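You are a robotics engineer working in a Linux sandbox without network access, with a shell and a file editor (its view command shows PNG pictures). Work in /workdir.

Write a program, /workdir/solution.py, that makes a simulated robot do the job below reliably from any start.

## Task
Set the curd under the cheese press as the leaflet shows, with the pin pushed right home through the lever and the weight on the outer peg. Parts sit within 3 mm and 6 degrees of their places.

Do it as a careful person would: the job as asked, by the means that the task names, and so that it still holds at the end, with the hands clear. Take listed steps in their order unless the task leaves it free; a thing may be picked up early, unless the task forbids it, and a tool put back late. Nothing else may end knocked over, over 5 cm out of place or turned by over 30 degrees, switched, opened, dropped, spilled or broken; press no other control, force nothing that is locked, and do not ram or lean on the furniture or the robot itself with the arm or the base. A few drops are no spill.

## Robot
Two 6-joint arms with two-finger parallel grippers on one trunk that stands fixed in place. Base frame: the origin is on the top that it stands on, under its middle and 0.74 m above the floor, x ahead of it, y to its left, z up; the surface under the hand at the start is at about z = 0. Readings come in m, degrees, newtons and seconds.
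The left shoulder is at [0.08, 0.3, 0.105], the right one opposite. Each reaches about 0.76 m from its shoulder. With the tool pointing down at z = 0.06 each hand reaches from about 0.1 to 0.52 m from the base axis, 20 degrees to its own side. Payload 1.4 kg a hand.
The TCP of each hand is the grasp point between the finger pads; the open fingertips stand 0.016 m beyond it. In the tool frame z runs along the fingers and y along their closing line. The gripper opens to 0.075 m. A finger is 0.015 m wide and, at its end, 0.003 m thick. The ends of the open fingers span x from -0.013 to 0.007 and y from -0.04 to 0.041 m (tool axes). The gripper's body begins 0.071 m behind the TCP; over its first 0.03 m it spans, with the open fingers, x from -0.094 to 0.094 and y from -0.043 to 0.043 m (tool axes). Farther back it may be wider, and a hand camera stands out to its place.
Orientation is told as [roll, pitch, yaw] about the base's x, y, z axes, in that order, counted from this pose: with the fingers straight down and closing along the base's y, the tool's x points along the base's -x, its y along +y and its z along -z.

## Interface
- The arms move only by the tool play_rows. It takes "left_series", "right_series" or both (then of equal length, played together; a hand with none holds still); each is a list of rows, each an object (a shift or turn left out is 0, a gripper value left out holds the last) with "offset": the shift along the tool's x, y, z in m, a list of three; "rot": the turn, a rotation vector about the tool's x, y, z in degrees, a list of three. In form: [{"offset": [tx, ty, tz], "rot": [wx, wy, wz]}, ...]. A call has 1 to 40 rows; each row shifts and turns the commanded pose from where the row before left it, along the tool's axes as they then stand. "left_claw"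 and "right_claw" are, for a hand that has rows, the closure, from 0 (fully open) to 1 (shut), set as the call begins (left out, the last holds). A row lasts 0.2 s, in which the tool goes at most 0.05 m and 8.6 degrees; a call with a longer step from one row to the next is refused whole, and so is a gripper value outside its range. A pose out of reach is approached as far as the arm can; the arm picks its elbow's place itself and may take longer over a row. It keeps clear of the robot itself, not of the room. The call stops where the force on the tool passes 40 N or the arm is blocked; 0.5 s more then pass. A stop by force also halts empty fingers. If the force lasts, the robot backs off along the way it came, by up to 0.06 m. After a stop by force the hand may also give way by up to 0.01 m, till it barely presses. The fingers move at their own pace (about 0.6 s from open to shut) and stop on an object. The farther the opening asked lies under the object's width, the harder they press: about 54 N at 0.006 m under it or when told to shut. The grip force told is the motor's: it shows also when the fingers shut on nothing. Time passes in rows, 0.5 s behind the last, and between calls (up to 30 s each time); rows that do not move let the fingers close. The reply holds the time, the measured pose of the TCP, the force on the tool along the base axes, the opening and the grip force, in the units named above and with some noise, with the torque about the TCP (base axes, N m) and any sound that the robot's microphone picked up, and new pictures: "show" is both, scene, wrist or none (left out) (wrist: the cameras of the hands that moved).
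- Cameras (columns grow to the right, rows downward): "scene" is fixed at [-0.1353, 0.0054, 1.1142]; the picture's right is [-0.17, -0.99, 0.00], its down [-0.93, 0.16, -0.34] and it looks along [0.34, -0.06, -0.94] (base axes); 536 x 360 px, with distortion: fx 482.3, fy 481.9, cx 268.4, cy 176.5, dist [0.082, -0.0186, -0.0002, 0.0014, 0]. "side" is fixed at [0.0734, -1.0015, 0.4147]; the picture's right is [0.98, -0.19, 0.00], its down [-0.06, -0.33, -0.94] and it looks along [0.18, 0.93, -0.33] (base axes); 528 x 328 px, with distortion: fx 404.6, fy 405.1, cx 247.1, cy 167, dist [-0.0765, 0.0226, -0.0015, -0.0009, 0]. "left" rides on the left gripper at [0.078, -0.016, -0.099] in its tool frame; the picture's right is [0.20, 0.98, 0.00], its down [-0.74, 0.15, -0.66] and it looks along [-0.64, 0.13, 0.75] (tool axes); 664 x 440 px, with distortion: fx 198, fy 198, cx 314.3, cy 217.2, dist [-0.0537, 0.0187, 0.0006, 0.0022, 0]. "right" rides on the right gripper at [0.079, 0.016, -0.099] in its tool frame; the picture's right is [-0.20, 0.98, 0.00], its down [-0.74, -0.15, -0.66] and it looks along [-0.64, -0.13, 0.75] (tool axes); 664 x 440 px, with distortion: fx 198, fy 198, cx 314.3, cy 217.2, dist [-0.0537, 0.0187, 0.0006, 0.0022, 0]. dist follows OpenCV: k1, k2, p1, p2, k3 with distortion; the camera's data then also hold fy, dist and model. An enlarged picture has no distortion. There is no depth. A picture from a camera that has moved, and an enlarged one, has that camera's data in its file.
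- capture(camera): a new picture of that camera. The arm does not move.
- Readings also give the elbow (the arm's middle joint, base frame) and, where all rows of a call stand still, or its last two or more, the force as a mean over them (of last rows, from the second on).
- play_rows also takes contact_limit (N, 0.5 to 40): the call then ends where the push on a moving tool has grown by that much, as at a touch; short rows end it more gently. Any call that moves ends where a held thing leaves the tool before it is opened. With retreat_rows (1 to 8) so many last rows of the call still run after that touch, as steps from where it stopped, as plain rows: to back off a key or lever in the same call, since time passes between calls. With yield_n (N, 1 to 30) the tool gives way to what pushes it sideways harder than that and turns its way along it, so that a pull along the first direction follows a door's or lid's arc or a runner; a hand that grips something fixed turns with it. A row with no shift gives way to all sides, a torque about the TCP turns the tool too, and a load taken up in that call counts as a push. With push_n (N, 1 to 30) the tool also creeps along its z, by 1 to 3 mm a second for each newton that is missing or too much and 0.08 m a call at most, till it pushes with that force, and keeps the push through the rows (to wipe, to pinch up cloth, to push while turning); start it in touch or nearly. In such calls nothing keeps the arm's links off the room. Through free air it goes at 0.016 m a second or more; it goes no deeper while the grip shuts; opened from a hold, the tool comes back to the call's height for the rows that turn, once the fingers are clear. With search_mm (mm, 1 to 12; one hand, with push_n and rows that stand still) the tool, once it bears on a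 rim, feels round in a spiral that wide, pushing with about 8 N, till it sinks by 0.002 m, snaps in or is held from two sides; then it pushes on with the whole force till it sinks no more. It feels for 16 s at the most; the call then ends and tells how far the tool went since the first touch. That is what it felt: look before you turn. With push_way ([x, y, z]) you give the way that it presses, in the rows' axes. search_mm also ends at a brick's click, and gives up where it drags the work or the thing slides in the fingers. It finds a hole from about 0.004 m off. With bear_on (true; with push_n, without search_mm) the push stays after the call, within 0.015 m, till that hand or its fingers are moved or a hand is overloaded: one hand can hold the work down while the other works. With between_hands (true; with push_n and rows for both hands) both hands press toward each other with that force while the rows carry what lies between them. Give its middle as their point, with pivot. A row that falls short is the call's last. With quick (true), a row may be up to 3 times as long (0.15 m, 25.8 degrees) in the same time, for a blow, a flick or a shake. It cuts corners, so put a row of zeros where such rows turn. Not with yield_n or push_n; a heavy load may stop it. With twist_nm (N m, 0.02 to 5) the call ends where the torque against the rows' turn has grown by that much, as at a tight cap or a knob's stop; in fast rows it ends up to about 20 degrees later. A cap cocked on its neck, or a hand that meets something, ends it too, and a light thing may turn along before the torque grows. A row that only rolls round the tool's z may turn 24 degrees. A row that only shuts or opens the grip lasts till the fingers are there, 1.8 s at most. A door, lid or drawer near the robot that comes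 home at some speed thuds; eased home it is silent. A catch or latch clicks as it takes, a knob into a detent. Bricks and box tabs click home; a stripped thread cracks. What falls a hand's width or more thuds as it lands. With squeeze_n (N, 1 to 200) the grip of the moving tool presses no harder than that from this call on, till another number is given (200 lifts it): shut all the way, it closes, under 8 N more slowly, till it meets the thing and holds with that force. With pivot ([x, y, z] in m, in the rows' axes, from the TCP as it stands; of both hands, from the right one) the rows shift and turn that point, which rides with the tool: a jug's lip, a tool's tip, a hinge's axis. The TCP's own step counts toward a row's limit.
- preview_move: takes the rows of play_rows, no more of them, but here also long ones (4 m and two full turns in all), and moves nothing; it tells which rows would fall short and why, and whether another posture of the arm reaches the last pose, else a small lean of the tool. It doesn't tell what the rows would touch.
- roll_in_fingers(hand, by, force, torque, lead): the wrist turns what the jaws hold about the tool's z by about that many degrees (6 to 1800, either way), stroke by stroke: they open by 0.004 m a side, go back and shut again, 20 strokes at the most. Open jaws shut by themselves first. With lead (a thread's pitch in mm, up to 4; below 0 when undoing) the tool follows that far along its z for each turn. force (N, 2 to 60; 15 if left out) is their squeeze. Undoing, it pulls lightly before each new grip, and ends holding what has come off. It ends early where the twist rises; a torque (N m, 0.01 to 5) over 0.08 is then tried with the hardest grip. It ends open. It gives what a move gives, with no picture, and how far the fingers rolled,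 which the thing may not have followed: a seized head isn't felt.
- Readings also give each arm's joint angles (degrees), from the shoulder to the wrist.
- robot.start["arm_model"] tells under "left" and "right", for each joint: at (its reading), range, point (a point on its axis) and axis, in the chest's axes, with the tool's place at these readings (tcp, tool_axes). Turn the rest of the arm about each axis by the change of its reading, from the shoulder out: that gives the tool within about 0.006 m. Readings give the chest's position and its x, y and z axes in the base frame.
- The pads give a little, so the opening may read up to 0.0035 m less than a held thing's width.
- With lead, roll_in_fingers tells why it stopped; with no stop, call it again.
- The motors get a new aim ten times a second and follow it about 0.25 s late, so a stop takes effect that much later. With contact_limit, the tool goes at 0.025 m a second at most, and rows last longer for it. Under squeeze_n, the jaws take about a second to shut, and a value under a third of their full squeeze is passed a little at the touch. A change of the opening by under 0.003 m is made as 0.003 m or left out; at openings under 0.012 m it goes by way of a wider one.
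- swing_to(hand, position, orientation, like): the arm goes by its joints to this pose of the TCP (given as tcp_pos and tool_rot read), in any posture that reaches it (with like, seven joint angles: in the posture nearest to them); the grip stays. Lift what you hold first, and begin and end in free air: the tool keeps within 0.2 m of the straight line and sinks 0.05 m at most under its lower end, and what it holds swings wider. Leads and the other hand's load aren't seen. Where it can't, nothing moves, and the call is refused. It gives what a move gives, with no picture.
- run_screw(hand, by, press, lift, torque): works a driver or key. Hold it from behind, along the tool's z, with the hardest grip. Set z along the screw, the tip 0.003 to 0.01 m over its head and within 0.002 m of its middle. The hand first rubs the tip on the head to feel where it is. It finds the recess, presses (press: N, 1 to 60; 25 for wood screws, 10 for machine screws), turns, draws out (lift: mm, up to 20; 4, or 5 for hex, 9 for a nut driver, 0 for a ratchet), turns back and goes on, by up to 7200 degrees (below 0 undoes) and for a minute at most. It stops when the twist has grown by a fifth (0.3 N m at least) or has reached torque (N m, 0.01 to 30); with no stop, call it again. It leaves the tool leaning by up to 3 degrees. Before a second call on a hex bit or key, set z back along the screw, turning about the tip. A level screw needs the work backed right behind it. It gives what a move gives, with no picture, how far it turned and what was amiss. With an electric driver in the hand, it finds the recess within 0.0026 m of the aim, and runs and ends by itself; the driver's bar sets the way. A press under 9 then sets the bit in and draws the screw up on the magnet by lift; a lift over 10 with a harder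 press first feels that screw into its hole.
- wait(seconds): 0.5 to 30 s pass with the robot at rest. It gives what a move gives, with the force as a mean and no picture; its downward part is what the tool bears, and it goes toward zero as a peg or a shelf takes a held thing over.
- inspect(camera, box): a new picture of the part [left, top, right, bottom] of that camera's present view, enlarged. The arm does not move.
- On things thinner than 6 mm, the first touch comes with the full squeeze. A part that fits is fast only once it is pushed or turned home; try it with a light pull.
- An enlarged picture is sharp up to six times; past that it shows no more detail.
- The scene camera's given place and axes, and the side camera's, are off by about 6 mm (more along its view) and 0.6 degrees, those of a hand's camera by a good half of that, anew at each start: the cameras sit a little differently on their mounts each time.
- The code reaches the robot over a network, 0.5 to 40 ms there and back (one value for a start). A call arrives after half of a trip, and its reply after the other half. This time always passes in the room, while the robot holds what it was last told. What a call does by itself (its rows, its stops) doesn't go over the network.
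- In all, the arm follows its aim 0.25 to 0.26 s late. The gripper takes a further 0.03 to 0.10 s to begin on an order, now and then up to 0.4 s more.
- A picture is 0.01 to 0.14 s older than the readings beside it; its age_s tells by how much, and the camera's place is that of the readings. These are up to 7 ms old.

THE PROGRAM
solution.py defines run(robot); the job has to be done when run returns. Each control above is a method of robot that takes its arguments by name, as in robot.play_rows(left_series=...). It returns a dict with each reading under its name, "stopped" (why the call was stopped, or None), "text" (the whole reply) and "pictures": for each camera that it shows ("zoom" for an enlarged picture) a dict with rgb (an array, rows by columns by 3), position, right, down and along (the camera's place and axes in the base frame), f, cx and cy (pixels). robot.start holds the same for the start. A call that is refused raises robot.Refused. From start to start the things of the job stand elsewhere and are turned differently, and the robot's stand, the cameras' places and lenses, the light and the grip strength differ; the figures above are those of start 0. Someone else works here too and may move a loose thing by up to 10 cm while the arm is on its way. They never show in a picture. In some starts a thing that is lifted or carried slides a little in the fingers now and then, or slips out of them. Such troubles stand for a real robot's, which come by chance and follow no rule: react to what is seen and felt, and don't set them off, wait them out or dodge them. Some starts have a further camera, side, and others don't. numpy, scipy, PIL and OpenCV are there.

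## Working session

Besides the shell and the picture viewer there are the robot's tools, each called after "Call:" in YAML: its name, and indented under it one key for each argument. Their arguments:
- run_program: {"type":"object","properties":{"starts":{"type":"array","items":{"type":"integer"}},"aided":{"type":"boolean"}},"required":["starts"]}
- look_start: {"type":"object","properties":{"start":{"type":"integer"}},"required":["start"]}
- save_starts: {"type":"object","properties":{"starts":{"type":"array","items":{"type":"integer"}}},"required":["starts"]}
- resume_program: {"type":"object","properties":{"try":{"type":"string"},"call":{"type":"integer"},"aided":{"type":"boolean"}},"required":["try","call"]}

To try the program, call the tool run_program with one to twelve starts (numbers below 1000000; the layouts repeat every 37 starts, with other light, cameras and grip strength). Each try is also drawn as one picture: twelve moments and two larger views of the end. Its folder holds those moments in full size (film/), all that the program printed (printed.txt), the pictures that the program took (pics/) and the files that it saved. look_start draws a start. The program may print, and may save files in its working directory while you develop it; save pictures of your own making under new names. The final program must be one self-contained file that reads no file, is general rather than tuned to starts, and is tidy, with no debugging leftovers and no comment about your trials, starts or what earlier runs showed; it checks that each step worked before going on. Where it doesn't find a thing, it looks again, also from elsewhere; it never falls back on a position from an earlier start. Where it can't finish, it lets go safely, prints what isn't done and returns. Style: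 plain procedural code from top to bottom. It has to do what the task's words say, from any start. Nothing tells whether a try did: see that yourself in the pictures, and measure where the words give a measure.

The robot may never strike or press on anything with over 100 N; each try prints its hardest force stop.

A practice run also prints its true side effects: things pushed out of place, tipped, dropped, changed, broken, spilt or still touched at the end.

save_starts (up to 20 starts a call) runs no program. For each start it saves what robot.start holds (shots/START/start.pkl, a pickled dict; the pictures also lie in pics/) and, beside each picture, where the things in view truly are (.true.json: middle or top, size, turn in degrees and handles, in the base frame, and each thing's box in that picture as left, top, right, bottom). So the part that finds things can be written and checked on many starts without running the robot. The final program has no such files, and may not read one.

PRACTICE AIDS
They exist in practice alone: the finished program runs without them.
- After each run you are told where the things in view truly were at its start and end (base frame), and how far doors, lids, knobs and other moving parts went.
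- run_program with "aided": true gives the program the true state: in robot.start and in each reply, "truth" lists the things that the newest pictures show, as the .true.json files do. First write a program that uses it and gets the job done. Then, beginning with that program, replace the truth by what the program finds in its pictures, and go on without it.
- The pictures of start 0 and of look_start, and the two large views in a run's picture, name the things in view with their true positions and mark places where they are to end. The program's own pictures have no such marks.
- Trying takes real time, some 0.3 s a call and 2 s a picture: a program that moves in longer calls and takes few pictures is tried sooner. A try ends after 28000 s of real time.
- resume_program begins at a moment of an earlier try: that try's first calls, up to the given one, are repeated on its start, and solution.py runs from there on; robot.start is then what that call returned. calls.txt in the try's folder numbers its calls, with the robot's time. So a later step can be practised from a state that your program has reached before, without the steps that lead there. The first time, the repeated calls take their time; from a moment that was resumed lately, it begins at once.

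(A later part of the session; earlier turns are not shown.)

```bash
cd /workdir; cat src/c_vision.py src/d_arms.py
```

```text
# ---------------------------------------------------------------- pictures
# A view is a pinhole picture with its camera's pose ("at") and the solids that may hide things in it.

def camera_pose(picture):
    return pose(Rotation.from_matrix(np.c_[picture["right"], picture["down"], picture["along"]]).as_matrix(), picture["position"])


def make_view(picture, at, hiders):
    rgb, focal = picture["rgb"], picture["f"]
    if picture.get("dist") is not None:
        lens = [np.array([[focal, 0, picture["cx"]], [0, fy, picture["cy"]], [0, 0, 1]]) for fy in (picture.get("fy", focal), focal)]
        maps = cv2.initUndistortRectifyMap(lens[0], np.array(picture["dist"]), None, lens[1], rgb.shape[1::-1], cv2.CV_32FC1)
        rgb = cv2.remap(rgb, *maps, cv2.INTER_LINEAR, borderMode=cv2.BORDER_REPLICATE)
    return dict(rgb=rgb, log=np.log(rgb.astype(np.float32) + 12), f=focal, centre=np.array([picture["cx"], picture["cy"]]),
                covered=np.pad(np.ones(np.subtract(rgb.shape[:2], 6), np.uint8), 3), at=at, hiders=hiders, cache={})


def pixels(view, points):
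    local = (points - view["at"][:3, 3]) @ view["at"][:3, :3]
    return view["f"] * local[..., :2] / np.maximum(local[..., 2:], 1e-3) + view["centre"]


def rays_through(view, pixel):
    flat = (pixel - view["centre"]) / view["f"]
    return unit(np.concatenate([flat, np.ones_like(flat[..., :1])], -1)) @ view["at"][:3, :3].T


def in_picture(view, pixel):
    return sample(view["covered"], pixel) > 0.5


def pixel_sizes(view, points):
    """The size of a pixel at each point, in a few steps."""
    depths = np.log2(np.maximum((points - view["at"][:3, 3]) @ view["at"][:3, 2], 0.02))
    return 2 ** (depths.mean() + np.round(depths - depths.mean())) / view["f"]


def sample(image, pixel):
    """Values of an image at any array of pixels."""
    flat = pixel.reshape(-1, 2).clip(-1, 4000).astype(np.float32)
    rows = np.resize(flat, (len(flat) // 1000 + 1, 1000, 2))
    values = cv2.remap(image, rows, None, cv2.INTER_LINEAR, borderMode=cv2.BORDER_REPLICATE)
    return values.reshape((-1,) + image.shape[2:])[:len(flat)].reshape(pixel.shape[:-1] + image.shape[2:])


def in_sight(eye, points, solids, inset=0.3 * MM):
    """Which points no solid hides from the eye."""
    free = np.ones(len(points), bool)
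    centres, sizes = np.reshape([solid["at"][:3, 3] for solid in solids], (-1, 3)) - eye, np.array([solid["size"] for solid in solids])
    for batch in batches(len(points), 5000):
        some = points[batch]
        rays, length = unit(eye - some), np.linalg.norm(eye - some, axis=-1)
        along = (-rays @ centres.T).clip(0, length[:, None])
        near = (centres ** 2).sum(1) + along * (along + 2 * rays @ centres.T) < (sizes - inset) ** 2
        for k in np.flatnonzero(near.any(0)):
            free[batch][near[:, k]] &= ray_depth(solids[k], some[near[:, k]], rays[near[:, k]], inset) > length[near[:, k]]
    return free


def outline(view, shape, frame, others):
    """The edge samples that a view should show: points, pixels, pixel normals and weights."""
    eye = view["at"][:3, 3]
    edges = moved_edges(shape["edges"], frame)
    point, tangent, normal_a, normal_b = edges[:, 0:3], edges[:, 3:6], edges[:, 6:9], edges[:, 9:12]
    radius, side = edges[:, 12:13], edges[:, 13:14]
    sight = point - eye
    square = sight - tangent * (sight * tangent).sum(1, keepdims=True)
    across = unit(np.cross(tangent, square))
    across *= np.where(side != 0, side, np.sign((across * (normal_a + normal_b)).sum(1, keepdims=True) + 1e-9))
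    near = np.minimum(radius / np.linalg.norm(square, axis=1, keepdims=True), 0.99)
    points = point + radius * (across * np.sqrt(1 - near ** 2) - near * unit(square))
    front_a, front_b = (sight * normal_a).sum(1) < 0, (sight * normal_b).sum(1) < 0
    rim = (side[:, 0] != 0) | (front_a != front_b)
    keep = (rim | (front_a & front_b & (radius[:, 0] == 0))) & in_picture(view, pixels(view, points))
    points, tangent, rim = points[keep], tangent[keep], rim[keep]
    probes = points + 0.2 * MM * across[keep] * rim[:, None] + MM * unit(eye - points)
    keep = in_sight(eye, probes, placed(shape["solids"], frame) + others + view["hiders"])
    points, tangent, rim = points[keep], tangent[keep], rim[keep]
    pixel = pixels(view, points)
    way = unit(pixels(view, points + 0.1 * MM * tangent) - pixel)
    return points, pixel, way[:, ::-1] * (1, -1), np.where(rim, 1.0, 0.5)


def edge_field(view, blur):
    """Direction of the picture's edges (doubled angle), with their contrast levelled."""
    key = ("field", blur)
    if key not in view["cache"]:
        fine = max(0.8, blur / 4)
        light, xx, yy, xy = view["log"].mean(2), 0, 0, 0
        for k in range(4):
            image = cv2.GaussianBlur(2 * (view["log"][..., k] - light) if k < 3 else light, (0, 0), fine)
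            dx, dy = [cv2.Sobel(image, cv2.CV_32F, *order, scale=fine / 4) for order in ((1, 0), (0, 1))]
            xx, yy, xy = xx + dx * dx, yy + dy * dy, xy + dx * dy
        field = np.dstack([xx - yy, 2 * xy]) / (xx + yy + 0.06 ** 2)[..., None]
        view["cache"][key] = cv2.GaussianBlur(field, (0, 0), blur) * (0.7 + 0.7 * blur / fine)
    return view["cache"][key]


def edge_match(view, pixel, normal, blur):
    field = sample(edge_field(view, float(np.round(np.clip(blur, 1, 12)))), pixel)
    value = field[..., 0] * (normal[:, 0] ** 2 - normal[:, 1] ** 2) + field[..., 1] * 2 * normal[:, 0] * normal[:, 1]
    return np.minimum(value, 1) * in_picture(view, pixel)


def nearest_edges(view, pixel, normal, reach):
    """Offset to the best edge within reach along each normal, and how clear that edge is."""
    step = max(1, round(reach / 8))
    count = int(np.ceil(reach / step)) + 1
    if ("soft", step) not in view["cache"]:
        view["cache"]["soft", step] = cv2.GaussianBlur(view["log"], (0, 0), 0.7 * step)
    offsets = np.arange(-count - 1, count + 2)
    line = pixel[:, None] + step * offsets[:, None] * normal[:, None]
    beside = step * normal[:, None, ::-1] * (1, -1)
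    profile = sum(sample(view["cache"]["soft", step], line + k * beside) for k in (-2, 0, 2)) / 3
    change = profile[:, 2:] - profile[:, :-2]
    light = change.mean(2)
    strength = np.sqrt(light ** 2 + 4 * ((change - light[..., None]) ** 2).sum(2))
    before, here, after = strength[:, :-2], strength[:, 1:-1], strength[:, 2:]
    offsets = offsets[2:-2]
    merit = ((here >= before) & (here > after)) * here / (here + 0.15) * np.exp(-0.5 * (offsets / (0.6 * count)) ** 2)
    best = np.arange(len(pixel)), merit.argmax(1)
    fraction = 0.5 * (before - after)[best] / np.minimum((before - 2 * here + after)[best], -1e-6)
    clear = (merit[best] > 0) * np.clip((here[best] - 0.025) / 0.1, 0, 1)
    return (offsets[best[1]] + fraction.clip(-1, 1)) * step, clear


def fit_pose(shape, frame, view, others, prior, reaches):
    """Pull a shape onto the edges in a view, seeking them within ever shorter reaches (mm). The prior is a pose and its covariance.

    Gives the pose, what the edges alone tell of it (an information matrix), and the share of edges found.
    """
    stiff = np.linalg.inv(prior[1])
    for reach in np.array(reaches) * MM:
        points, pixel, normal, weight = outline(view, shape, frame, others)
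        if len(points) < 8:
            return frame, np.zeros((6, 6)), 0
        sizes, (offset, clear) = pixel_sizes(view, points), np.zeros((2, len(points)))
        for size in np.unique(sizes):
            band = sizes == size
            offset[band], clear[band] = nearest_edges(view, pixel[band], normal[band], max(reach / size, 2))
        local, aim, noise = carry(inverse(frame), points), (pixel * normal).sum(1) + offset, np.maximum(0.6, reach / sizes / 2.5)
        for _ in range(3):
            points = carry(frame, local)
            error = (pixels(view, points) * normal).sum(1) - aim
            eye = (points - view["at"][:3, 3]) @ view["at"][:3, :3]
            slope = view["f"] / eye[:, 2:] * np.c_[normal, -(normal * eye[:, :2]).sum(1) / eye[:, 2]] @ view["at"][:3, :3].T
            rows = np.c_[slope, np.cross(points - frame[:3, 3], slope)]
            trust = weight * clear / (1 + (error / noise) ** 2) ** 2 / noise ** 2 / 5
            told = rows.T @ (trust[:, None] * rows)
            frame = nudged(frame, -np.linalg.solve(told + stiff, rows.T @ (trust * error) + stiff @ gap_between(prior[0], frame)))
    found = (clear > 0.1) & (abs(error) < np.maximum(1, 0.35 * MM / sizes))
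    return frame, told, weight @ found / max(weight.sum(), 20)


def plan_view(tiles, at, hiders):
    """Join a camera's enlarged pictures into one that looks straight down at the table, a millimetre a pixel."""
    eye = at[:3, 3]
    plan = pose(np.array([-Y, -X, -Z]).T, eye)
    picture = dict(rgb=np.zeros((900, 1500, 3), np.uint8), f=eye[2] / MM, cx=750 - eye[1] / MM, cy=800 - eye[0] / MM)
    lens = np.array([[picture["f"], 0, picture["cx"]], [0, picture["f"], picture["cy"]], [0, 0, 1]])
    total, weight = np.zeros((900, 1500, 3), np.float32), np.full((900, 1500), 1e-6, np.float32)
    for tile in tiles:
        warp = lens @ plan[:3, :3].T @ at[:3, :3] @ np.linalg.inv([[tile["f"], 0, tile["cx"]], [0, tile["f"], tile["cy"]], [0, 0, 1]])
        inside = cv2.distanceTransform(np.pad(np.ones(np.subtract(tile["rgb"].shape[:2], 4), np.uint8), 2), cv2.DIST_L1, 3)
        share = cv2.warpPerspective(inside, warp, (1500, 900))
        total += share[..., None] * cv2.warpPerspective(tile["rgb"], warp, (1500, 900), flags=cv2.INTER_CUBIC)
        weight += share
    total /= weight[..., None]
    picture["rgb"] = cv2.convertScaleAbs(total)
    return dict(make_view(picture, plan, hiders), covered=np.pad(weight[1:-1, 1:-1] > 3, 1).astype(np.uint8))


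# ---------------------------------------------------------------- the arms as they really stand
# An arm's errors are its joint offsets, its joints' give under gravity, its camera's mount and its foot.

MASSES = [(1, (0, 0, 0.132), 1.47), (2, (-0.054, 0, 0.122), 0.98), (3, (0, 0, 0.05), 0.46), (4, (0, 0, 0), 0.35), (5, (0, 0, 0.07), 0.7)]
USUAL_ERRORS = np.r_[np.zeros(6), np.array([0, 0.03, 0.03, 0.45, 0.45, 0.45]) * DEG, np.zeros(12)]
ERROR_SPREAD = np.r_[np.array([0.5, 0.5, 0.5, 3, 3, 3]) * DEG, np.array([0.01, 0.05, 0.05, 0.25, 0.25, 0.25]) * DEG,
                     np.array([3, 3, 6]) * MM, [0.3 * DEG] * 3, np.array([10, 10, 4]) * MM, [0.1 * DEG] * 3]
OPEN = 75 * MM


def gravity_torques(hand, q, load):
    frames, torques = link_frames(hand, q), np.zeros(np.shape(q))
    for link, point, mass in MASSES + [(6, (0, 0, 0), load)]:
        where = frames[link][..., :3, :3] @ point + frames[link][..., :3, 3]
        for j, (_, axis) in enumerate(LINKS[:link + 1]):
            lever, way = where - frames[j][..., :3, 3], frames[j][..., :3, axis]
            torques[..., j] += 9.81 * mass * (lever[..., 0] * way[..., 1] - lever[..., 1] * way[..., 0])
    return torques


def joint_errors(arm, q):
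    return arm["errors"][:6] + arm["errors"][6:12] * gravity_torques(arm["hand"], q, arm["load"])


def foot_pose(arm):
    return shift(SHOULDER[arm["hand"]]) @ twist(arm["errors"][18:]) @ shift(-SHOULDER[arm["hand"]])


def true_frames(arm, q):
    """Where the links and the tool are when the joints read q."""
    foot = foot_pose(arm)
    return [foot @ frame for frame in link_frames(arm["hand"], q + joint_errors(arm, q))]


def camera_mount(arm):
    return MOUNT[arm["hand"]] @ twist(arm["errors"][12:18])


def tool_pose(arm):
    return true_frames(arm, arm["q"])[-1]


def joints_for(arm, tool):
    """The joint readings at which the tool really has these poses."""
    true = solve_joints(arm["hand"], inverse(foot_pose(arm)) @ tool)
    return true - joint_errors(arm, true - joint_errors(arm, true))


def posture_for(arm, tool):
    """Like joints_for; but where a joint would pass its limit, the tool leans a little, with the pads in their place."""
    low, high = LIMITS[arm["hand"]]
    q = joints_for(arm, tool)
    for _ in range(4):
        leaning = true_frames(arm, q.clip(low, high))[-1][..., :3, :3]
        q = joints_for(arm, pose(leaning, (tool @ PADS)[..., :3, 3]) @ inverse(PADS))
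    return q.clip(low, high)


def joint_room(arm, q):
    """How far a posture is from the joints' limits and from having the wrist over the base axis; negative out of reach."""
    low, high = LIMITS[arm["hand"]]
    slopes = np.cumsum(q[..., 1:4], -1)
    out = 0.02 + np.sin(slopes) @ (0.264, 0.245, 0.074) - 0.06 * np.cos(slopes[..., 1])
    return np.nan_to_num(np.minimum(np.minimum(q - low, high - q).min(-1), 4 * (out - 0.07)), nan=-1)


def gripper_solids(gap):
    return PALM + [solid for side in (1, -1) for solid in placed(FINGER_HULLS[side], shift(side * gap / 2 * Y))]


def finger_pair(gap):
    finger = FINGER_BALLS + np.multiply.outer(gap, (0, 0.5, 0, 0))[..., None, :]
    return np.concatenate([finger, finger * (1, -1, 1, 1)], -2)


def gripper_balls(gap):
    return np.vstack([PALM_BALLS, finger_pair(gap)])


def arm_solids(arm):
    frames = true_frames(arm, arm["q"])
    solids = [COLUMNS[arm["hand"]]] + placed(gripper_solids(arm["gap"]), frames[-1])
    for link, balls in LINK_BALLS.items():
        ends = carry(frames[link], balls[[0, -1], :3])
        way = unit(ends[1] - ends[0]) * 0.03
        solids.append(rod_between(ends[0] - way, ends[1] + way, balls[:, 3].max()))
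    return solids


def middle_of(name, frame):
    return carry(frame, [BODIES[name]["middle"]])[..., 0, :]


def thing_solids(cell, but=()):
    return [solid for name, frame in cell["things"].items() if name not in but for solid in placed(BODIES[name]["solids"], frame)]


def obstacles(cell, arm, but=()):
    """All that the arm must keep clear of."""
    others = [solid for other in cell["arms"].values() if other is not arm for solid in arm_solids(other)]
    return TRUNK + cell["walls"] + others + thing_solids(cell, but)


def ball_clearance(frames, balls, solids, horizon=0.06):
    """Least distance of the balls, in each of the frames, from the table and the solids, up to the horizon."""
    centres = carry(frames, balls[..., :3])
    radii = np.broadcast_to(balls[..., 3], centres.shape[:-1])
    least = np.minimum(centres[..., 2] - radii, horizon).min(-1)
    middle = centres.mean(-2)
    reach = (np.linalg.norm(centres - middle[..., None, :], axis=-1) + radii).max(-1)
    for solid in solids:
        near = distance_to(solid, middle) - reach < least
        if near.any():
            least[near] = np.minimum(least[near], (distance_to(solid, centres[near]) - radii[near]).min(-1))
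    return least


def link_clearance(frames, solids):
    return np.min([ball_clearance(frames[link], balls, solids) for link, balls in LINK_BALLS.items()], axis=0)


def own_clearance(frames, balls):
    """Clearance of balls that ride with the tool from the arm's own upper arm and from the arms' bases."""
    upper = distance_to(UPPER_ARM, carry(inverse(frames[1]) @ frames[-1], balls[..., :3]))
    bases = [distance_to(base, carry(frames[-1], balls[..., :3])) for base in BASES]
    return (np.min(bases + [upper], axis=0) - balls[..., 3]).min(-1)


def load_balls(name, grip):
    """The skin of a part in the tool's frame, as balls without size."""
    return np.pad(carry(grip, BODIES[name]["skin"]), ((0, 0), (0, 1)))


def clearance(arm, q, solids):
    """Clearance of the arm, with what it holds, in each of the postures."""
    frames = true_frames(arm, q)
    balls = gripper_balls(arm["gap"])
    if arm["held"]:
        balls = np.vstack([balls, load_balls(arm["held"], arm["grip"])])
    return np.min([link_clearance(frames, solids), own_clearance(frames, balls), ball_clearance(frames[-1], balls, solids)], axis=0)
```

```bash
cd /workdir; cat src/e_motion.py src/g_survey.py
```

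```text
# ---------------------------------------------------------------- moving

JOINT_REACH = np.array([0.35, 0.45, 0.4, 0.27, 0.2, 0.15])
JOINT_SIGNS = {hand: np.array([sign, 1, 1, 1, sign, sign]) for hand, sign in zip(HANDS, (-1, 1))}
READY = np.radians([0, -20, 90, 60, 0, 0])
# The way from ready to leaning back out of the scene camera's view; its rows straddle the base axis.
LEANING_BACK = np.linspace(READY, np.radians([0, -65, 52, 70, 0, 0]), 13)


def note_readings(cell, reply):
    for hand, arm in cell["arms"].items():
        if hand + "_tcp_pos" in reply:
            arm.update(read=read_tool(reply, hand), gap=reply[hand + "_finger_gap"], force=np.array(reply[hand + "_contact_force"]))
            rough = np.radians(np.delete(reply[hand + "_joint angles"], 2) - (0, 0, 0, 0, 90, 0)) * JOINT_SIGNS[hand]
            exact = solve_joints(hand, arm["read"])
            arm["q"] = exact if abs(exact - rough).max() < DEG else rough


def rows_through(arm, tools):
    tools = np.concatenate([[arm["read"]], tools])
    return [dict(offset=step[:3].tolist(), rot=np.degrees(step[3:]).tolist()) for step in untwist(inverse(tools[:-1]) @ tools[1:])]


def play(cell, arm, tools, **options):
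    """Take the tool through poses, given as the arm reads them. Tells why it stopped, if it did."""
    rows = rows_through(arm, tools)
    for batch in batches(len(rows), 40):
        reply = cell["robot"].play_rows(**{arm["hand"] + "_series": rows[batch]}, **options)
        note_readings(cell, reply)
        if reply["stopped"]:
            return reply["stopped"]
    return None


def robot_agrees(cell, arm, tool):
    """Ask the robot whether it would take the tool to this pose, or would keep it off its own body."""
    q = np.linspace(arm["q"], posture_for(arm, tool), 21)[1:]
    text = cell["robot"].preview_move(**{arm["hand"] + "_series": rows_through(arm, link_frames(arm["hand"], q)[-1])})["text"]
    return "no clear posture" not in text or f"{len(q)} (" not in text


def play_joints(cell, arm, corners, pace=0.04, **options):
    """Go along straight lines in joint space, at most the pace in a row, easing in and out."""
    corners = np.vstack([arm["q"], corners])
    fine = np.vstack([np.linspace(a, b, 40)[1:] for a, b in zip(corners, corners[1:])])
    fine = np.vstack([arm["q"], fine])
    tools = link_frames(arm["hand"], fine)[-1]
    steps = untwist(inverse(tools[:-1]) @ tools[1:])
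    effort = np.maximum(np.linalg.norm(steps[:, :3], axis=1) / pace, np.linalg.norm(steps[:, 3:], axis=1) / min(7.5 * DEG, 4 * pace))
    effort = np.r_[0, np.cumsum(effort + 1e-9)]
    beats = np.arange(int(effort[-1]) + 3)
    speeds = np.minimum(np.minimum(beats + 1, beats[::-1] + 1) / 3, 1)
    marks = np.cumsum(speeds) / speeds.sum() * effort[-1]
    rows = np.stack([np.interp(marks, effort, joint) for joint in fine.T], -1)
    return play(cell, arm, link_frames(arm["hand"], rows)[-1], **options)


def expect_free(cell, stopped):
    if stopped:
        cell["upset"] = True
        raise Trouble(stopped)


def lean_over(cell, arm, postures):
    """Go on from the nearest of these postures to the last. Tells if the arm got there."""
    for _ in range(5):
        nearest = abs(postures - arm["q"])[:, 1:4].sum(1).argmin()
        if nearest == len(postures) - 1:
            return True
        play(cell, arm, link_frames(arm["hand"], postures[nearest:])[-1])
    return False


def joint_distance(a, b):
    return np.linalg.norm((a - b) * JOINT_REACH, axis=-1)


def lift_toward_ready(q, share):
    return q + share * (READY - q) * (0, 1, 1, 1, 1, 0)


def shortest_free_way(nodes, free):
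    """The corners of the shortest free way from the first posture to the second, through any of the others, or None."""
    lengths, checked = joint_distance(nodes[:, None], nodes) + 0.02, set()
    for _ in range(400):
        before = dijkstra(lengths, indices=1, return_predecessors=True)[1]
        if before[0] < 0:
            break
        route = [0]
        while route[-1] != 1:
            route.append(before[route[-1]])
        for a, b in zip(route, route[1:]):
            if (a, b) not in checked and not free(np.linspace(nodes[a], nodes[b], 2 + int(lengths[a, b] / 0.012))).all():
                lengths[a, b] = lengths[b, a] = 0
                break
            checked.add((a, b))
        else:
            return nodes[route[1:]]
    return None


def find_path(cell, arm, goal):
    """Corners of a short way through joint space that keeps clear of everything."""
    solids, ends = obstacles(cell, arm), np.array([arm["q"], goal])
    margin = 18 * MM if arm["calibrated"] else 45 * MM
    at_ends = clearance(arm, ends, solids)

    def free(q):
        need = np.minimum(at_ends - 3 * MM + recovery * joint_distance(q[:, None], ends), margin).min(1)
        return (clearance(arm, q, solids) > need) & (joint_room(arm, q) > min(2 * DEG, joint_room(arm, ends).min() - DEG))

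    between = [ends[0] + share * (ends[1] - ends[0]) for share in (0, 0.25, 0.5, 0.75, 1)]
    raised = [joints_for(arm, shift(rise * Z) @ true_frames(arm, q)[-1]) for q in between for rise in (0.03, 0.06, 0.1, 0.15)]
    folded = np.array([lift_toward_ready(q, share) for q in between for share in (0.15, 0.3, 0.5, 0.75, 1)])
    for recovery, scatter in ((0.2, 20 * DEG), (0.1, 30 * DEG), (0.04, 12 * DEG), (0.04, 40 * DEG)):
        nodes = np.vstack([raised, folded, np.repeat(folded, 4, 0) + cell["dice"].normal(0, scatter, (4 * len(folded), 6))])
        nodes = nodes[joint_room(arm, nodes) > 3 * DEG]
        corners = shortest_free_way(np.vstack([ends, nodes[free(nodes)]]), free)
        if corners is not None:
            return corners
    raise Trouble(f"the {arm['hand']} arm has no free way")


def stand_up(cell, arm):
    if arm["q"][1] < -35 * DEG and joint_room(arm, arm["q"]) < -0.2:
        lean_over(cell, arm, LEANING_BACK[::-1])


def travel(cell, arm, goal):
    """Go through free air to a posture."""
    stand_up(cell, arm)
    for _ in range(3):
        expect_free(cell, play_joints(cell, arm, find_path(cell, arm, goal), 0.025 if arm["held"] else 0.04))
        if joint_distance(arm["q"], goal) < 0.03:
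            return
    raise Trouble(f"the {arm['hand']} arm does not get where it should")


def parked(arm):
    return joint_distance(arm["q"], LEANING_BACK[-1]) < 0.05


def park(cell, arm):
    for _ in range(0 if parked(arm) else 3):
        travel(cell, arm, READY)
        if lean_over(cell, arm, LEANING_BACK):
            return


def make_way(cell, arm):
    for other in cell["arms"].values():
        if other is not arm:
            park(cell, other)


def glide(cell, arm, tool, pace=0.012, **options):
    """Move the tool along a straight line, as far as the arm reaches. Tells why it stopped, if it did."""
    start = tool_pose(arm)
    gap = gap_between(start, tool)
    count = int(max(np.linalg.norm(gap[:3]) / pace, np.linalg.norm(gap[3:]) / (4 * DEG))) + 1
    tools = nudged(start, np.linspace(0, 1, count + 1)[1:, None] * gap)
    tools = tools[np.logical_and.accumulate(joint_room(arm, joints_for(arm, tools)) > -7 * DEG)]
    return play(cell, arm, link_frames(arm["hand"], posture_for(arm, tools))[-1], **options) if len(tools) else None


def miss(frame, goal):
    """How far a pose is from its goal, counting a degree as a millimetre."""
    angle = np.arccos((((frame[..., :3, :3] * goal[..., :3, :3]).sum((-1, -2)) - 1) / 2).clip(-1, 1))
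    return np.hypot(np.linalg.norm(frame[..., :3, 3] - goal[..., :3, 3], axis=-1), angle * MM / DEG)


def settle(cell, arm, tool, tolerance):
    """Bring the tool to a pose through free air, correcting for what the soft joints leave over."""
    attainable = true_frames(arm, posture_for(arm, tool))[-1]
    if not miss(attainable, tool) < 10 * MM:
        raise Trouble(f"the {arm['hand']} arm does not reach there")
    tool = attainable
    for _ in range(5):
        if miss(tool_pose(arm), tool) < tolerance:
            break
        expect_free(cell, glide(cell, arm, tool))
    say("settle", np.round(gap_between(tool_pose(arm), tool) * UNITS, 2), _)  #dbg
    if miss(tool_pose(arm), tool) > 5 * MM:
        raise Trouble(f"the {arm['hand']} arm does not get where it should")


def feel_to(cell, arm, tool, limit, pace=0.004):
    """Move in a straight line until the pose is reached or something is in the way. Gives the distance left."""
    left = np.inf
    for _ in range(3):
        stopped = glide(cell, arm, tool, pace, contact_limit=limit)
        before, left = left, np.linalg.norm(gap_between(tool_pose(arm), tool)[:3])
        say("feel", np.round(gap_between(tool_pose(arm), tool) * UNITS, 1), arm["force"], stopped and stopped[:90])  #dbg
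        if left < 2 * MM or left > before - 1.5 * MM:
            break
    return left


def set_fingers(cell, arm, gap, squeeze=30):
    if gap == 0 or abs(gap - arm["gap"]) > 3 * MM:
        closure = {arm["hand"] + "_claw": float(np.clip(1 - gap / OPEN, 0, 1))}
        play(cell, arm, np.array([arm["read"]] * (2 if gap else 4)), squeeze_n=squeeze, **closure)


def withdraw(cell, arm):
    glide(cell, arm, tool_pose(arm) @ shift(-0.045 * Z), 0.008)


# ---------------------------------------------------------------- the scene camera

SEARCH_ORDER = ("leaflet", "cheeses", "dish", "curd", "lever", "follower", "pin", "slate", "weight", "mould",
                "pin rest", "rod rest", "lever rest", "rod")
# The room that the arms may use, about the press.
WALLS = [block((450, -900, 0), (650, 900, 900)), block((-700, 680, 0), (650, 900, 900)), block((-700, -950, 0), (650, -750, 900))]


def robot_solids(cell):
    return TRUNK + [solid for arm in cell["arms"].values() for solid in arm_solids(arm)]


def table_places(step):
    return grid(*[np.arange(low, high, step) for low, high in TABLE.T])


def scene_view(cell):
    """The table as the scene camera shows it, joined from enlarged pictures."""
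    robot, picture = cell["robot"], cell["robot"].start["pictures"]["scene"]
    view = make_view(picture, cell["scene"], [])
    pixel = pixels(view, np.pad(table_places(0.02), ((0, 0), (0, 1))))
    pixel = pixel[in_picture(view, pixel)]
    size = np.array(picture["rgb"].shape[1::-1])
    tile = size * 1.1 * MM / pixel_sizes(view, 0.3 * X)
    low, high = pixel.min(0), pixel.max(0)
    counts = np.ceil((high - low) / tile / 0.95).astype(int)
    tiles = []
    for corner in grid(*[np.linspace(low[k], high[k] - tile[k], counts[k]) for k in (0, 1)]):
        if ((pixel > corner) & (pixel < corner + tile)).all(1).sum() > 3:
            box = np.r_[corner - 4, corner + tile + 4].clip(0, np.tile(size, 2)).round().astype(int).tolist()
            tiles.append(robot.inspect(camera="scene", box=box)["pictures"]["zoom"])
    view = plan_view(tiles, cell["scene"], robot_solids(cell))
    return toned(view, table_colour(view, thing_solids(cell)))


def levelled(frame):
    """The pose set upright on the table."""
    return shift(frame[:3, 3] * (1, 1, 0)) @ turn(2, np.arctan2(frame[1, 0], frame[0, 0]))


def tidy_pose(name, frame):
    """A turned part's pose with its y axis level, and quite upright if it nearly is."""
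    if name == "lever" or name not in ODD_LIES:
        return frame
    axis, middle = frame[:3, 2], BODIES[name]["middle"]
    if abs(axis[2]) > np.cos(3 * DEG):
        axis = Z * np.sign(axis[2])
    rot = turn(2, np.arctan2(axis[1], axis[0])) @ turn(1, np.arccos(axis[2]))
    return shift(middle_of(name, frame)) @ rot @ shift(-middle)


def find_press(cell, view):
    """Find the press, and correct the scene camera so that the press stands level and the arms' feet are where they belong."""
    worth, press = search(view, "press", USUAL_LIES["press"], table_places(0.008), [], 0.008)
    if worth < 0.25:
        raise Trouble("the press is not to be seen")
    prior = press, spread((0.01, 0.01, 0.015), np.array([0.7, 0.7, 3]) * DEG)
    press = fit_pose(BODIES["press"], press, view, [], prior, (4, 3, 2, 2, 1, 1))[0]
    mend = levelled(press) @ inverse(press)
    level = dict(view, at=mend @ view["at"], hiders=MAST + [solid for arm in cell["arms"].values() for solid in arm_solids(arm)])
    nudges = grid(span(0.045, 0.002), span(0.045, 0.002), [0], [0], [0], span(1.2 * DEG, 0.3 * DEG))
    feet = twist(nudges[(scan(level, FEET, np.eye(4), twist(nudges), [], 2 * MM) - 150 * nudges[:, 5] ** 2).argmax()])
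    feet, _, share = fit_pose(FEET, feet, level, [], (feet, spread((0.01, 0.01, 1e-5), (1e-5, 1e-5, 0.3 * DEG))), (3, 2, 1))
    say("feet", np.round(untwist(feet) * UNITS, 1), round(share, 2))  #dbg
    if share > 0.4:
        mend = inverse(feet) @ mend
    view["at"], cell["scene"] = mend @ view["at"], mend @ cell["scene"]
    cell["things"]["press"] = levelled(mend @ press)
    cell["walls"] = placed(WALLS, shift(cell["things"]["press"][:3, 3]))


def find_things(cell, view, names):
    """Find these things anew; doubtful finds yield to sure ones. One that does not show is taken to be hidden where it was."""
    before, doubtful = {name: cell["things"].pop(name) for name in names if name in cell["things"]}, {}
    for name in names:
        places = table_places(PLACE_STEP)
        for empty in cell["empty"].get(name, []):
            places = places[np.linalg.norm(places - empty[:2], axis=1) > 0.02]
        worth, frame = search_any_way(view, name, places, thing_solids(cell))
        cell.setdefault("worth", {})[name] = worth  #dbg
        if worth > FOUND:
            (cell["things"] if worth > SURE else doubtful)[name] = tidy_pose(name, frame)
    for name, frame in doubtful.items():
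        if not overlaps(name, frame, thing_solids(cell)):
            cell["things"][name] = frame
    for name, frame in before.items():
        cell["things"].setdefault(name, frame)


def survey(cell):
    """Lean both arms back, and find all that is not yet in the press."""
    for arm in cell["arms"].values():
        park(cell, arm)
    view = scene_view(cell)
    if "press" not in cell["things"]:
        find_press(cell, view)
    find_things(cell, view, [name for name in SEARCH_ORDER if name not in cell["fitted"]])
    say("survey", {k: round(float(v), 2) for k, v in cell["worth"].items()})  #dbg
    snap("survey", view, cell["things"])  #dbg
```

```bash
cd /workdir; cat src/f_search.py
```

```text
# ---------------------------------------------------------------- finding things in a view

# Ranges of brightness, red over green and green over blue, as logarithms relative to the bare table.
COLOURS = {"wood": ((-1.6, 0.14, 0.14), (0.6, 0.42, 0.5)), "brass": ((-1.5, 0.05, 0.45), (0.8, 0.5, 1.8)),
           "orange": ((-1, 0.35, 0.42), (0.4, 0.6, 0.8)), "red": ((-1.5, 0.5, -0.25), (0.4, 2, 0.3)),
           "cream": ((0, -0.1, 0.03), (1.4, 0.1, 0.16)), "white": ((0.15, -0.14, -0.14), (1.4, 0.08, 0.08)),
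           "grey": ((-2.5, -0.1, -0.12), (1.2, 0.12, 0.1)), "black": ((-3, -0.12, -0.14), (-0.25, 0.12, 0.08))}
TABLE, PLACE_STEP = np.array([(-0.02, -0.68), (0.7, 0.68)]), 0.0035
ANY_WAY, FACING = np.arange(0, 360, 20) * DEG, np.arange(-110, -69, 20) * DEG


def lying(name, rot=np.eye(4), lift=0.0, spins=(0,)):
    """Poses of a thing, turned so and resting at that height, with its first solid over the origin."""
    key = (rot @ BODIES[name]["solids"][0]["at"])[:3, 3]
    rest = shift((-key[0], -key[1], lift - carry(rot, BODIES[name]["skin"])[:, 2].min())) @ rot
    return [turn(2, spin) @ rest for spin in spins]


USUAL_LIES = {name: lying(name) for name in ("dish", "mould", "follower", "rod", "weight", "slate")}
USUAL_LIES.update({name: lying(name, spins=FACING) for name in ("press", "leaflet", "cheeses")})
USUAL_LIES.update({name: lying(name, spins=ANY_WAY) for name in ("lever rest", "pin rest")})
USUAL_LIES["rod rest"] = lying("rod rest", spins=ANY_WAY[:5])
USUAL_LIES["curd"] = lying("curd") + lying("curd", lift=7 * MM) + lying("curd", turn(1, 13 * DEG), spins=ANY_WAY[::3])
USUAL_LIES["pin"] = lying("pin", turn(1, 90 * DEG), spins=ANY_WAY)
USUAL_LIES["lever"] = lying("lever", lift=14 * MM, spins=ANY_WAY)
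ODD_LIES = {
    "dish": lying("dish", turn(1, 11 * DEG), spins=ANY_WAY[::2]),
    "mould": lying("mould", turn(1, 90 * DEG), spins=ANY_WAY[:9]),
    "curd": lying("curd", turn(1, 90 * DEG), spins=ANY_WAY[:9]),
    "follower": lying("follower", DOWN) + sum([lying("follower", turn(1, tilt * DEG), spins=ANY_WAY) for tilt in (20, 90, 120)], []),
    "rod": lying("rod", DOWN) + lying("rod", lift=6 * MM) + lying("rod", turn(1, 83 * DEG), spins=ANY_WAY),
    "lever": sum([lying("lever", turn(*how), spins=ANY_WAY) for how in ((0, 0), (0, 70 * DEG), (0, -70 * DEG), (1, 5 * DEG), (1, -5 * DEG))], []),
    "pin": lying("pin") + lying("pin", turn(1, 98 * DEG), spins=ANY_WAY) + lying("pin", turn(1, 90 * DEG), 13 * MM, ANY_WAY),
    "weight": lying("weight", DOWN) + lying("weight", turn(1, 90 * DEG), spins=ANY_WAY),
}
LEANING_LIES = {name: sum([lying(name, turn(1, tilt * DEG), spins=ANY_WAY if tilt % 180 else [0]) for tilt in range(0, most + 1, 10)], [])
                for name, most in dict(dish=50, mould=90, curd=90, follower=180, rod=180, pin=150, weight=180).items()}
LEANING_LIES["lever"] = sum([lying("lever", turn(1, pitch) @ turn(0, roll), spins=ANY_WAY)
                             for pitch, roll in grid(span(8, 4), span(70, 35)) * DEG], [])
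FOUND, SURE = 0.38, 0.55


def table_colour(view, others):
    height, width = view["rgb"].shape[:2]
    pixel = grid(np.linspace(5, width - 5, 30), np.linspace(5, height - 5, 20))
    eye, rays = view["at"][:3, 3], rays_through(view, pixel)
    points = eye - rays * eye[2] / np.minimum(rays[:, 2:], -1e-3)
    bare = in_picture(view, pixel) & (abs(points[:, :2] - (0.3, 0)) < (0.4, 0.65)).all(1) & in_sight(eye, points, others + view["hiders"])
    return np.median(sample(view["log"], pixel[bare] if bare.sum() > 10 else pixel), axis=0)


def toned(view, reference):
    """The view with its colours told relative to the bare table's."""
    tone = cv2.GaussianBlur(view["log"], (0, 0), 1.2)
    tone -= reference
    return dict(view, tone=cv2.transform(tone, np.array([[1 / 3, 1 / 3, 1 / 3], [1, -1, 0], [0, 1, -1]])))


def colour_mask(view, colour):
    if colour not in view["cache"]:
        view["cache"][colour] = cv2.inRange(view["tone"], *COLOURS[colour])
    return view["cache"][colour]


def colour_match(view, shape, frame, others):
    """The share of a shape's visible surface that has its colours, and the share of the shape that is in view."""
    eye, skin, others = view["at"][:3, 3], carry(frame, shape["skin"]), others + view["hiders"]
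    corners = pixels(view, skin)
    shown = in_picture(view, corners) & in_sight(eye, skin + 2 * MM * unit(eye - skin), others)
    pixel = grid(*np.linspace(corners.min(0).clip(0), np.minimum(corners.max(0), view["rgb"].shape[1::-1]), 36).T)
    rays = rays_through(view, pixel)
    depths = np.array([ray_depth(solid, eye, rays, 0.5 * MM) for solid in placed(shape["solids"], frame)])
    hit = np.isfinite(depths.min(0)) & in_picture(view, pixel)
    hit[hit] = in_sight(eye, eye + rays[hit] * (depths.min(0)[hit, None] - 2 * MM), others)
    right = np.concatenate([sample(colour_mask(view, solid["colour"]), pixel[hit & (depths.argmin(0) == k)])
                            for k, solid in enumerate(shape["solids"]) if solid["colour"]])
    return right.sum() / 255 / max(len(right), 1), shown.mean()


def scan(view, shape, seed, frames, others, blur):
    """How well the shape's edges match the view at each of the poses near the seed."""
    points, _, normal, weight = outline(view, shape, seed, others)
    if len(points) < 8:
        return np.zeros(len(frames))
    few = np.linspace(0, len(points) - 1, min(len(points), 70)).round().astype(int)
    sizes, local, total = pixel_sizes(view, points[few]), carry(inverse(seed), points), np.zeros(len(frames))
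    for size in np.unique(sizes):
        band = few[sizes == size]
        for batch in batches(len(frames), 1000):
            total[batch] += edge_match(view, pixels(view, carry(frames[batch], local[band])), normal[band], blur / size) @ weight[band]
    return total / max(weight[few].sum(), 20)


def spun(shape, seed, places, step, half_turn):
    """The seed pose with its first solid moved to each of the places, and spun a little about it."""
    key = (seed @ shape["solids"][0]["at"])[:3, 3]
    reach = np.linalg.norm((carry(seed, shape["skin"]) - key)[:, :2], axis=1).max()
    spins = turn(2, span(half_turn, 1.5 * step / reach)) @ shift(-key) @ seed
    return (shift(places)[:, None] @ spins).reshape(-1, 4, 4)


def depths_over(solids, places, height, way, inset=0.0):
    """How far it is to the nearest solid, straight up or down from this height over each place."""
    starts, depths = np.pad(places, ((0, 0), (0, 1)), constant_values=height), np.full(len(places), np.inf)
    for solid in solids:
        near = np.linalg.norm(places - solid["at"][:2, 3], axis=1) < solid["size"] - inset
        depths[near] = np.minimum(depths[near], ray_depth(solid, starts[near], way, inset) - inset)
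    return depths


def relief(solids):
    """The height of the things on the table, as an image with a pixel for each step of the search."""
    columns, rows = np.ceil((TABLE[1] - TABLE[0]) / PLACE_STEP).astype(int)
    places = grid(range(rows), range(columns))[:, ::-1] * PLACE_STEP + TABLE[0]
    return (0.12 - depths_over(solids, places, 0.12, -Z, -MM)).clip(0).reshape(rows, columns).astype(np.float32)


def height_at(ground, places):
    return sample(ground, (places - TABLE[0]) / PLACE_STEP)


def perches(name, lie, places, ground):
    """The places, with heights, at which a part that lies so is borne at both its ends."""
    skin = carry(lie, BODIES[name]["skin"])
    below = grid(*[np.arange(low, high, PLACE_STEP) for low, high in zip(skin.min(0)[:2], skin.max(0)[:2])])
    underside = depths_over(placed(BODIES[name]["solids"], lie), below, 0, Z)
    ahead = (below - middle_of(name, lie)[:2]) @ (lie[:3, 0] if name == "lever" else np.cross(lie[:3, 1], Z))[:2]
    lifts = []
    for half in (ahead > 0, ahead <= 0):
        half &= np.isfinite(underside)
        lifts.append(np.concatenate([(height_at(ground, some[:, None] + below[half]) - underside[half]).max(1)
                                     for some in np.array_split(places, 1 + len(places) // 2000)]))
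    lift = np.maximum(*lifts)
    return np.c_[places, lift][(abs(lifts[0] - lifts[1]) < 4 * MM) & (lift < 0.1)]


def backdrop(view, points, others):
    """A discount for points that show against a known thing, whose edges may deceive."""
    eye = view["at"][:3, 3]
    behind = eye + (points - eye) * (eye[2] - MM) / np.maximum(eye[2] - points[:, 2:], 0.02)
    return np.where(in_sight(eye, behind, others + view["hiders"]), 1, 0.7)


def candidates(view, name, lies, places, others, step, ground):
    """The best-matching poses, spread over the places, where the thing's colour shows."""
    shape, eye = BODIES[name], view["at"][:3, 3]
    key_solid = shape["solids"][0]
    mask = cv2.blur(colour_mask(view, key_solid["colour"]), (9, 9))
    found, free = [], {}
    for lie in lies:
        height = round((lie @ key_solid["at"])[2, 3], 3)
        if height not in free or ground is not None:
            keys = height * Z + (np.pad(places, ((0, 0), (0, 1))) if ground is None else perches(name, lie, places, ground))
            keys = keys[(sample(mask, pixels(view, keys)) > 100) & in_picture(view, pixels(view, keys))]
            keys = keys[in_sight(eye, keys, others + view["hiders"], -2 * MM)]
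            free[height] = keys, backdrop(view, keys, others)
        keys, discount = free[height]
        patches = keys // (0.2 * eye[2]) @ (1, 100, 10000)
        for patch in np.unique(patches):
            here = patches == patch
            seed = shift(np.r_[keys[here, :2].mean(0), keys[here, 2].max() - height]) @ lie
            frames = spun(shape, seed, keys[here], step, 9 * DEG * (len(lies) > 1))
            scores = scan(view, shape, seed, frames, others, 0.7 * step).reshape(here.sum(), -1) * discount[here, None]
            found.append((scores.max(), frames[scores.argmax()].copy()))
    found.sort(key=lambda item: -item[0])
    return [frame for _, frame in found[:40 + len(lies) // 4] if not overlaps(name, frame, others)][:8 + len(lies) // 8]


def merit(view, name, frame, others, share):
    """How sure it is that the thing lies so, from 0 to 1."""
    shape = BODIES[name]
    colours, shown = colour_match(view, shape, frame, others)
    edges = scan(view, shape, frame, frame[None], others, MM)[0]
    discount = backdrop(view, carry(frame, shape["skin"]), others).mean()
    return (share + max(edges, 0)) / 2 * min(1, 0.2 + 1.3 * colours) * min(1, 0.3 + 0.9 * shown) * discount


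def overlaps(name, frame, others):
    """Whether a thing would be partly inside another."""
    skin = carry(frame, BODIES[name]["skin"])
    near = [solid for solid in others if distance_to(solid, frame[:3, 3]) < 2 * BODIES[name]["size"]]
    depth = np.min([distance_to(solid, skin) for solid in near] + [np.ones(len(skin))], axis=0)
    return depth.min() < -6 * MM or (depth < -0.5 * MM).mean() > 0.15


def search(view, name, lies, places, others, step=PLACE_STEP, ground=None):
    """The likeliest pose of a thing that lies in one of these ways at one of the places, on the table or the given ground, and its merit."""
    shape, best, leeway = BODIES[name], (0, None), 1 if ground is None else 2.5
    for frame in candidates(view, name, lies, places, others, step, ground):
        key = (frame @ shape["solids"][0]["at"])[:3, 3]
        frames = spun(shape, frame, key + grid(span(step, step / 3), span(step, step / 3), [0]), step / 3, 2 * DEG)
        frame = frames[scan(view, shape, frame, frames, others, step / 4).argmax()]
        prior = frame, spread(np.array([5, 5, 1.5 * leeway]) * MM, np.array([2 * leeway, 2 * leeway, 5]) * DEG)
        frame, _, share = fit_pose(shape, frame, view, others, prior, (2, 1.5, 1) + (1, 1) * (ground is not None))
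        best = max(best, (merit(view, name, frame, others, share), frame), key=lambda item: item[0])
    return best


def search_any_way(view, name, places, others):
    """Search for a thing as it usually lies; failing that, as it may lie after a fall, and then on other things or against them."""
    best = search(view, name, USUAL_LIES[name], places, others)
    if name in ODD_LIES and best[0] < SURE:
        worth, frame = search(view, name, ODD_LIES[name], places, others)
        best = max(best, (0.9 * worth, frame), key=lambda find: find[0])
    if name in ODD_LIES and best[0] < 0.5:
        ground, mask = relief(others), colour_mask(view, BODIES[name]["solids"][0]["colour"])
        uneven = height_at(cv2.dilate(ground, np.ones((1 + 2 * int(BODIES[name]["size"] / PLACE_STEP),) * 2)), places) > 0
        coloured = np.any([sample(mask, pixels(view, np.pad(places, ((0, 0), (0, 1))) + z * Z)) for z in np.arange(0.01, 0.12, 0.01)], axis=0)
        worth, frame = search(view, name, LEANING_LIES[name], places[uneven & coloured], others, ground=ground)
        say("  leaning", name, round(best[0], 2), round(0.9 * worth, 2))  #dbg
        best = max(best, (0.9 * worth, frame), key=lambda find: find[0])
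    return best


def refit(view, name, frame, others):
    """Fit a thing anew that is about where it was thought to be. Gives its merit, its pose and the share of its edges found."""
    shape, tilts = BODIES[name], span(1, 1) * 4 * MM / BODIES[name]["size"]
    turns = grid([0], span(6, 2) * DEG, span(4, 2) * DEG) if name == "lever" else grid(tilts, tilts, [0])
    turned = frame @ shift(shape["middle"]) @ twist(np.pad(turns, ((0, 0), (3, 0)))) @ shift(-shape["middle"])
    starts, fits = [frame], []
    for height in span(0.014, 0.007):
        frames = shift(grid(span(0.012, 0.002), span(0.012, 0.002), [height]))[:, None] @ turned
        above = carry(turned, shape["skin"])[..., 2].min(1) + height > -5 * MM
        if above.any():
            scores = scan(view, shape, frame, frames[:, above].reshape(-1, 4, 4), others, 1.5 * MM).reshape(len(frames), -1)
            starts.append(frames[:, above].reshape(-1, 4, 4)[(scores - 0.2 * abs(turns[above]).sum(1)).argmax()])
    for start in starts:
        prior = start, spread_at(start, start @ shift(shape["middle"]), spread((4 * MM, 4 * MM, 3 * MM), 3 * DEG))
        fitted, _, share = fit_pose(shape, start, view, others, prior, (4, 3, 2, 1.5, 1, 0.7))
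        fits.append((merit(view, name, fitted, others, share) * (1 if start is frame else 0.95), fitted, share))
    return max(fits, key=lambda fit: fit[0])
```

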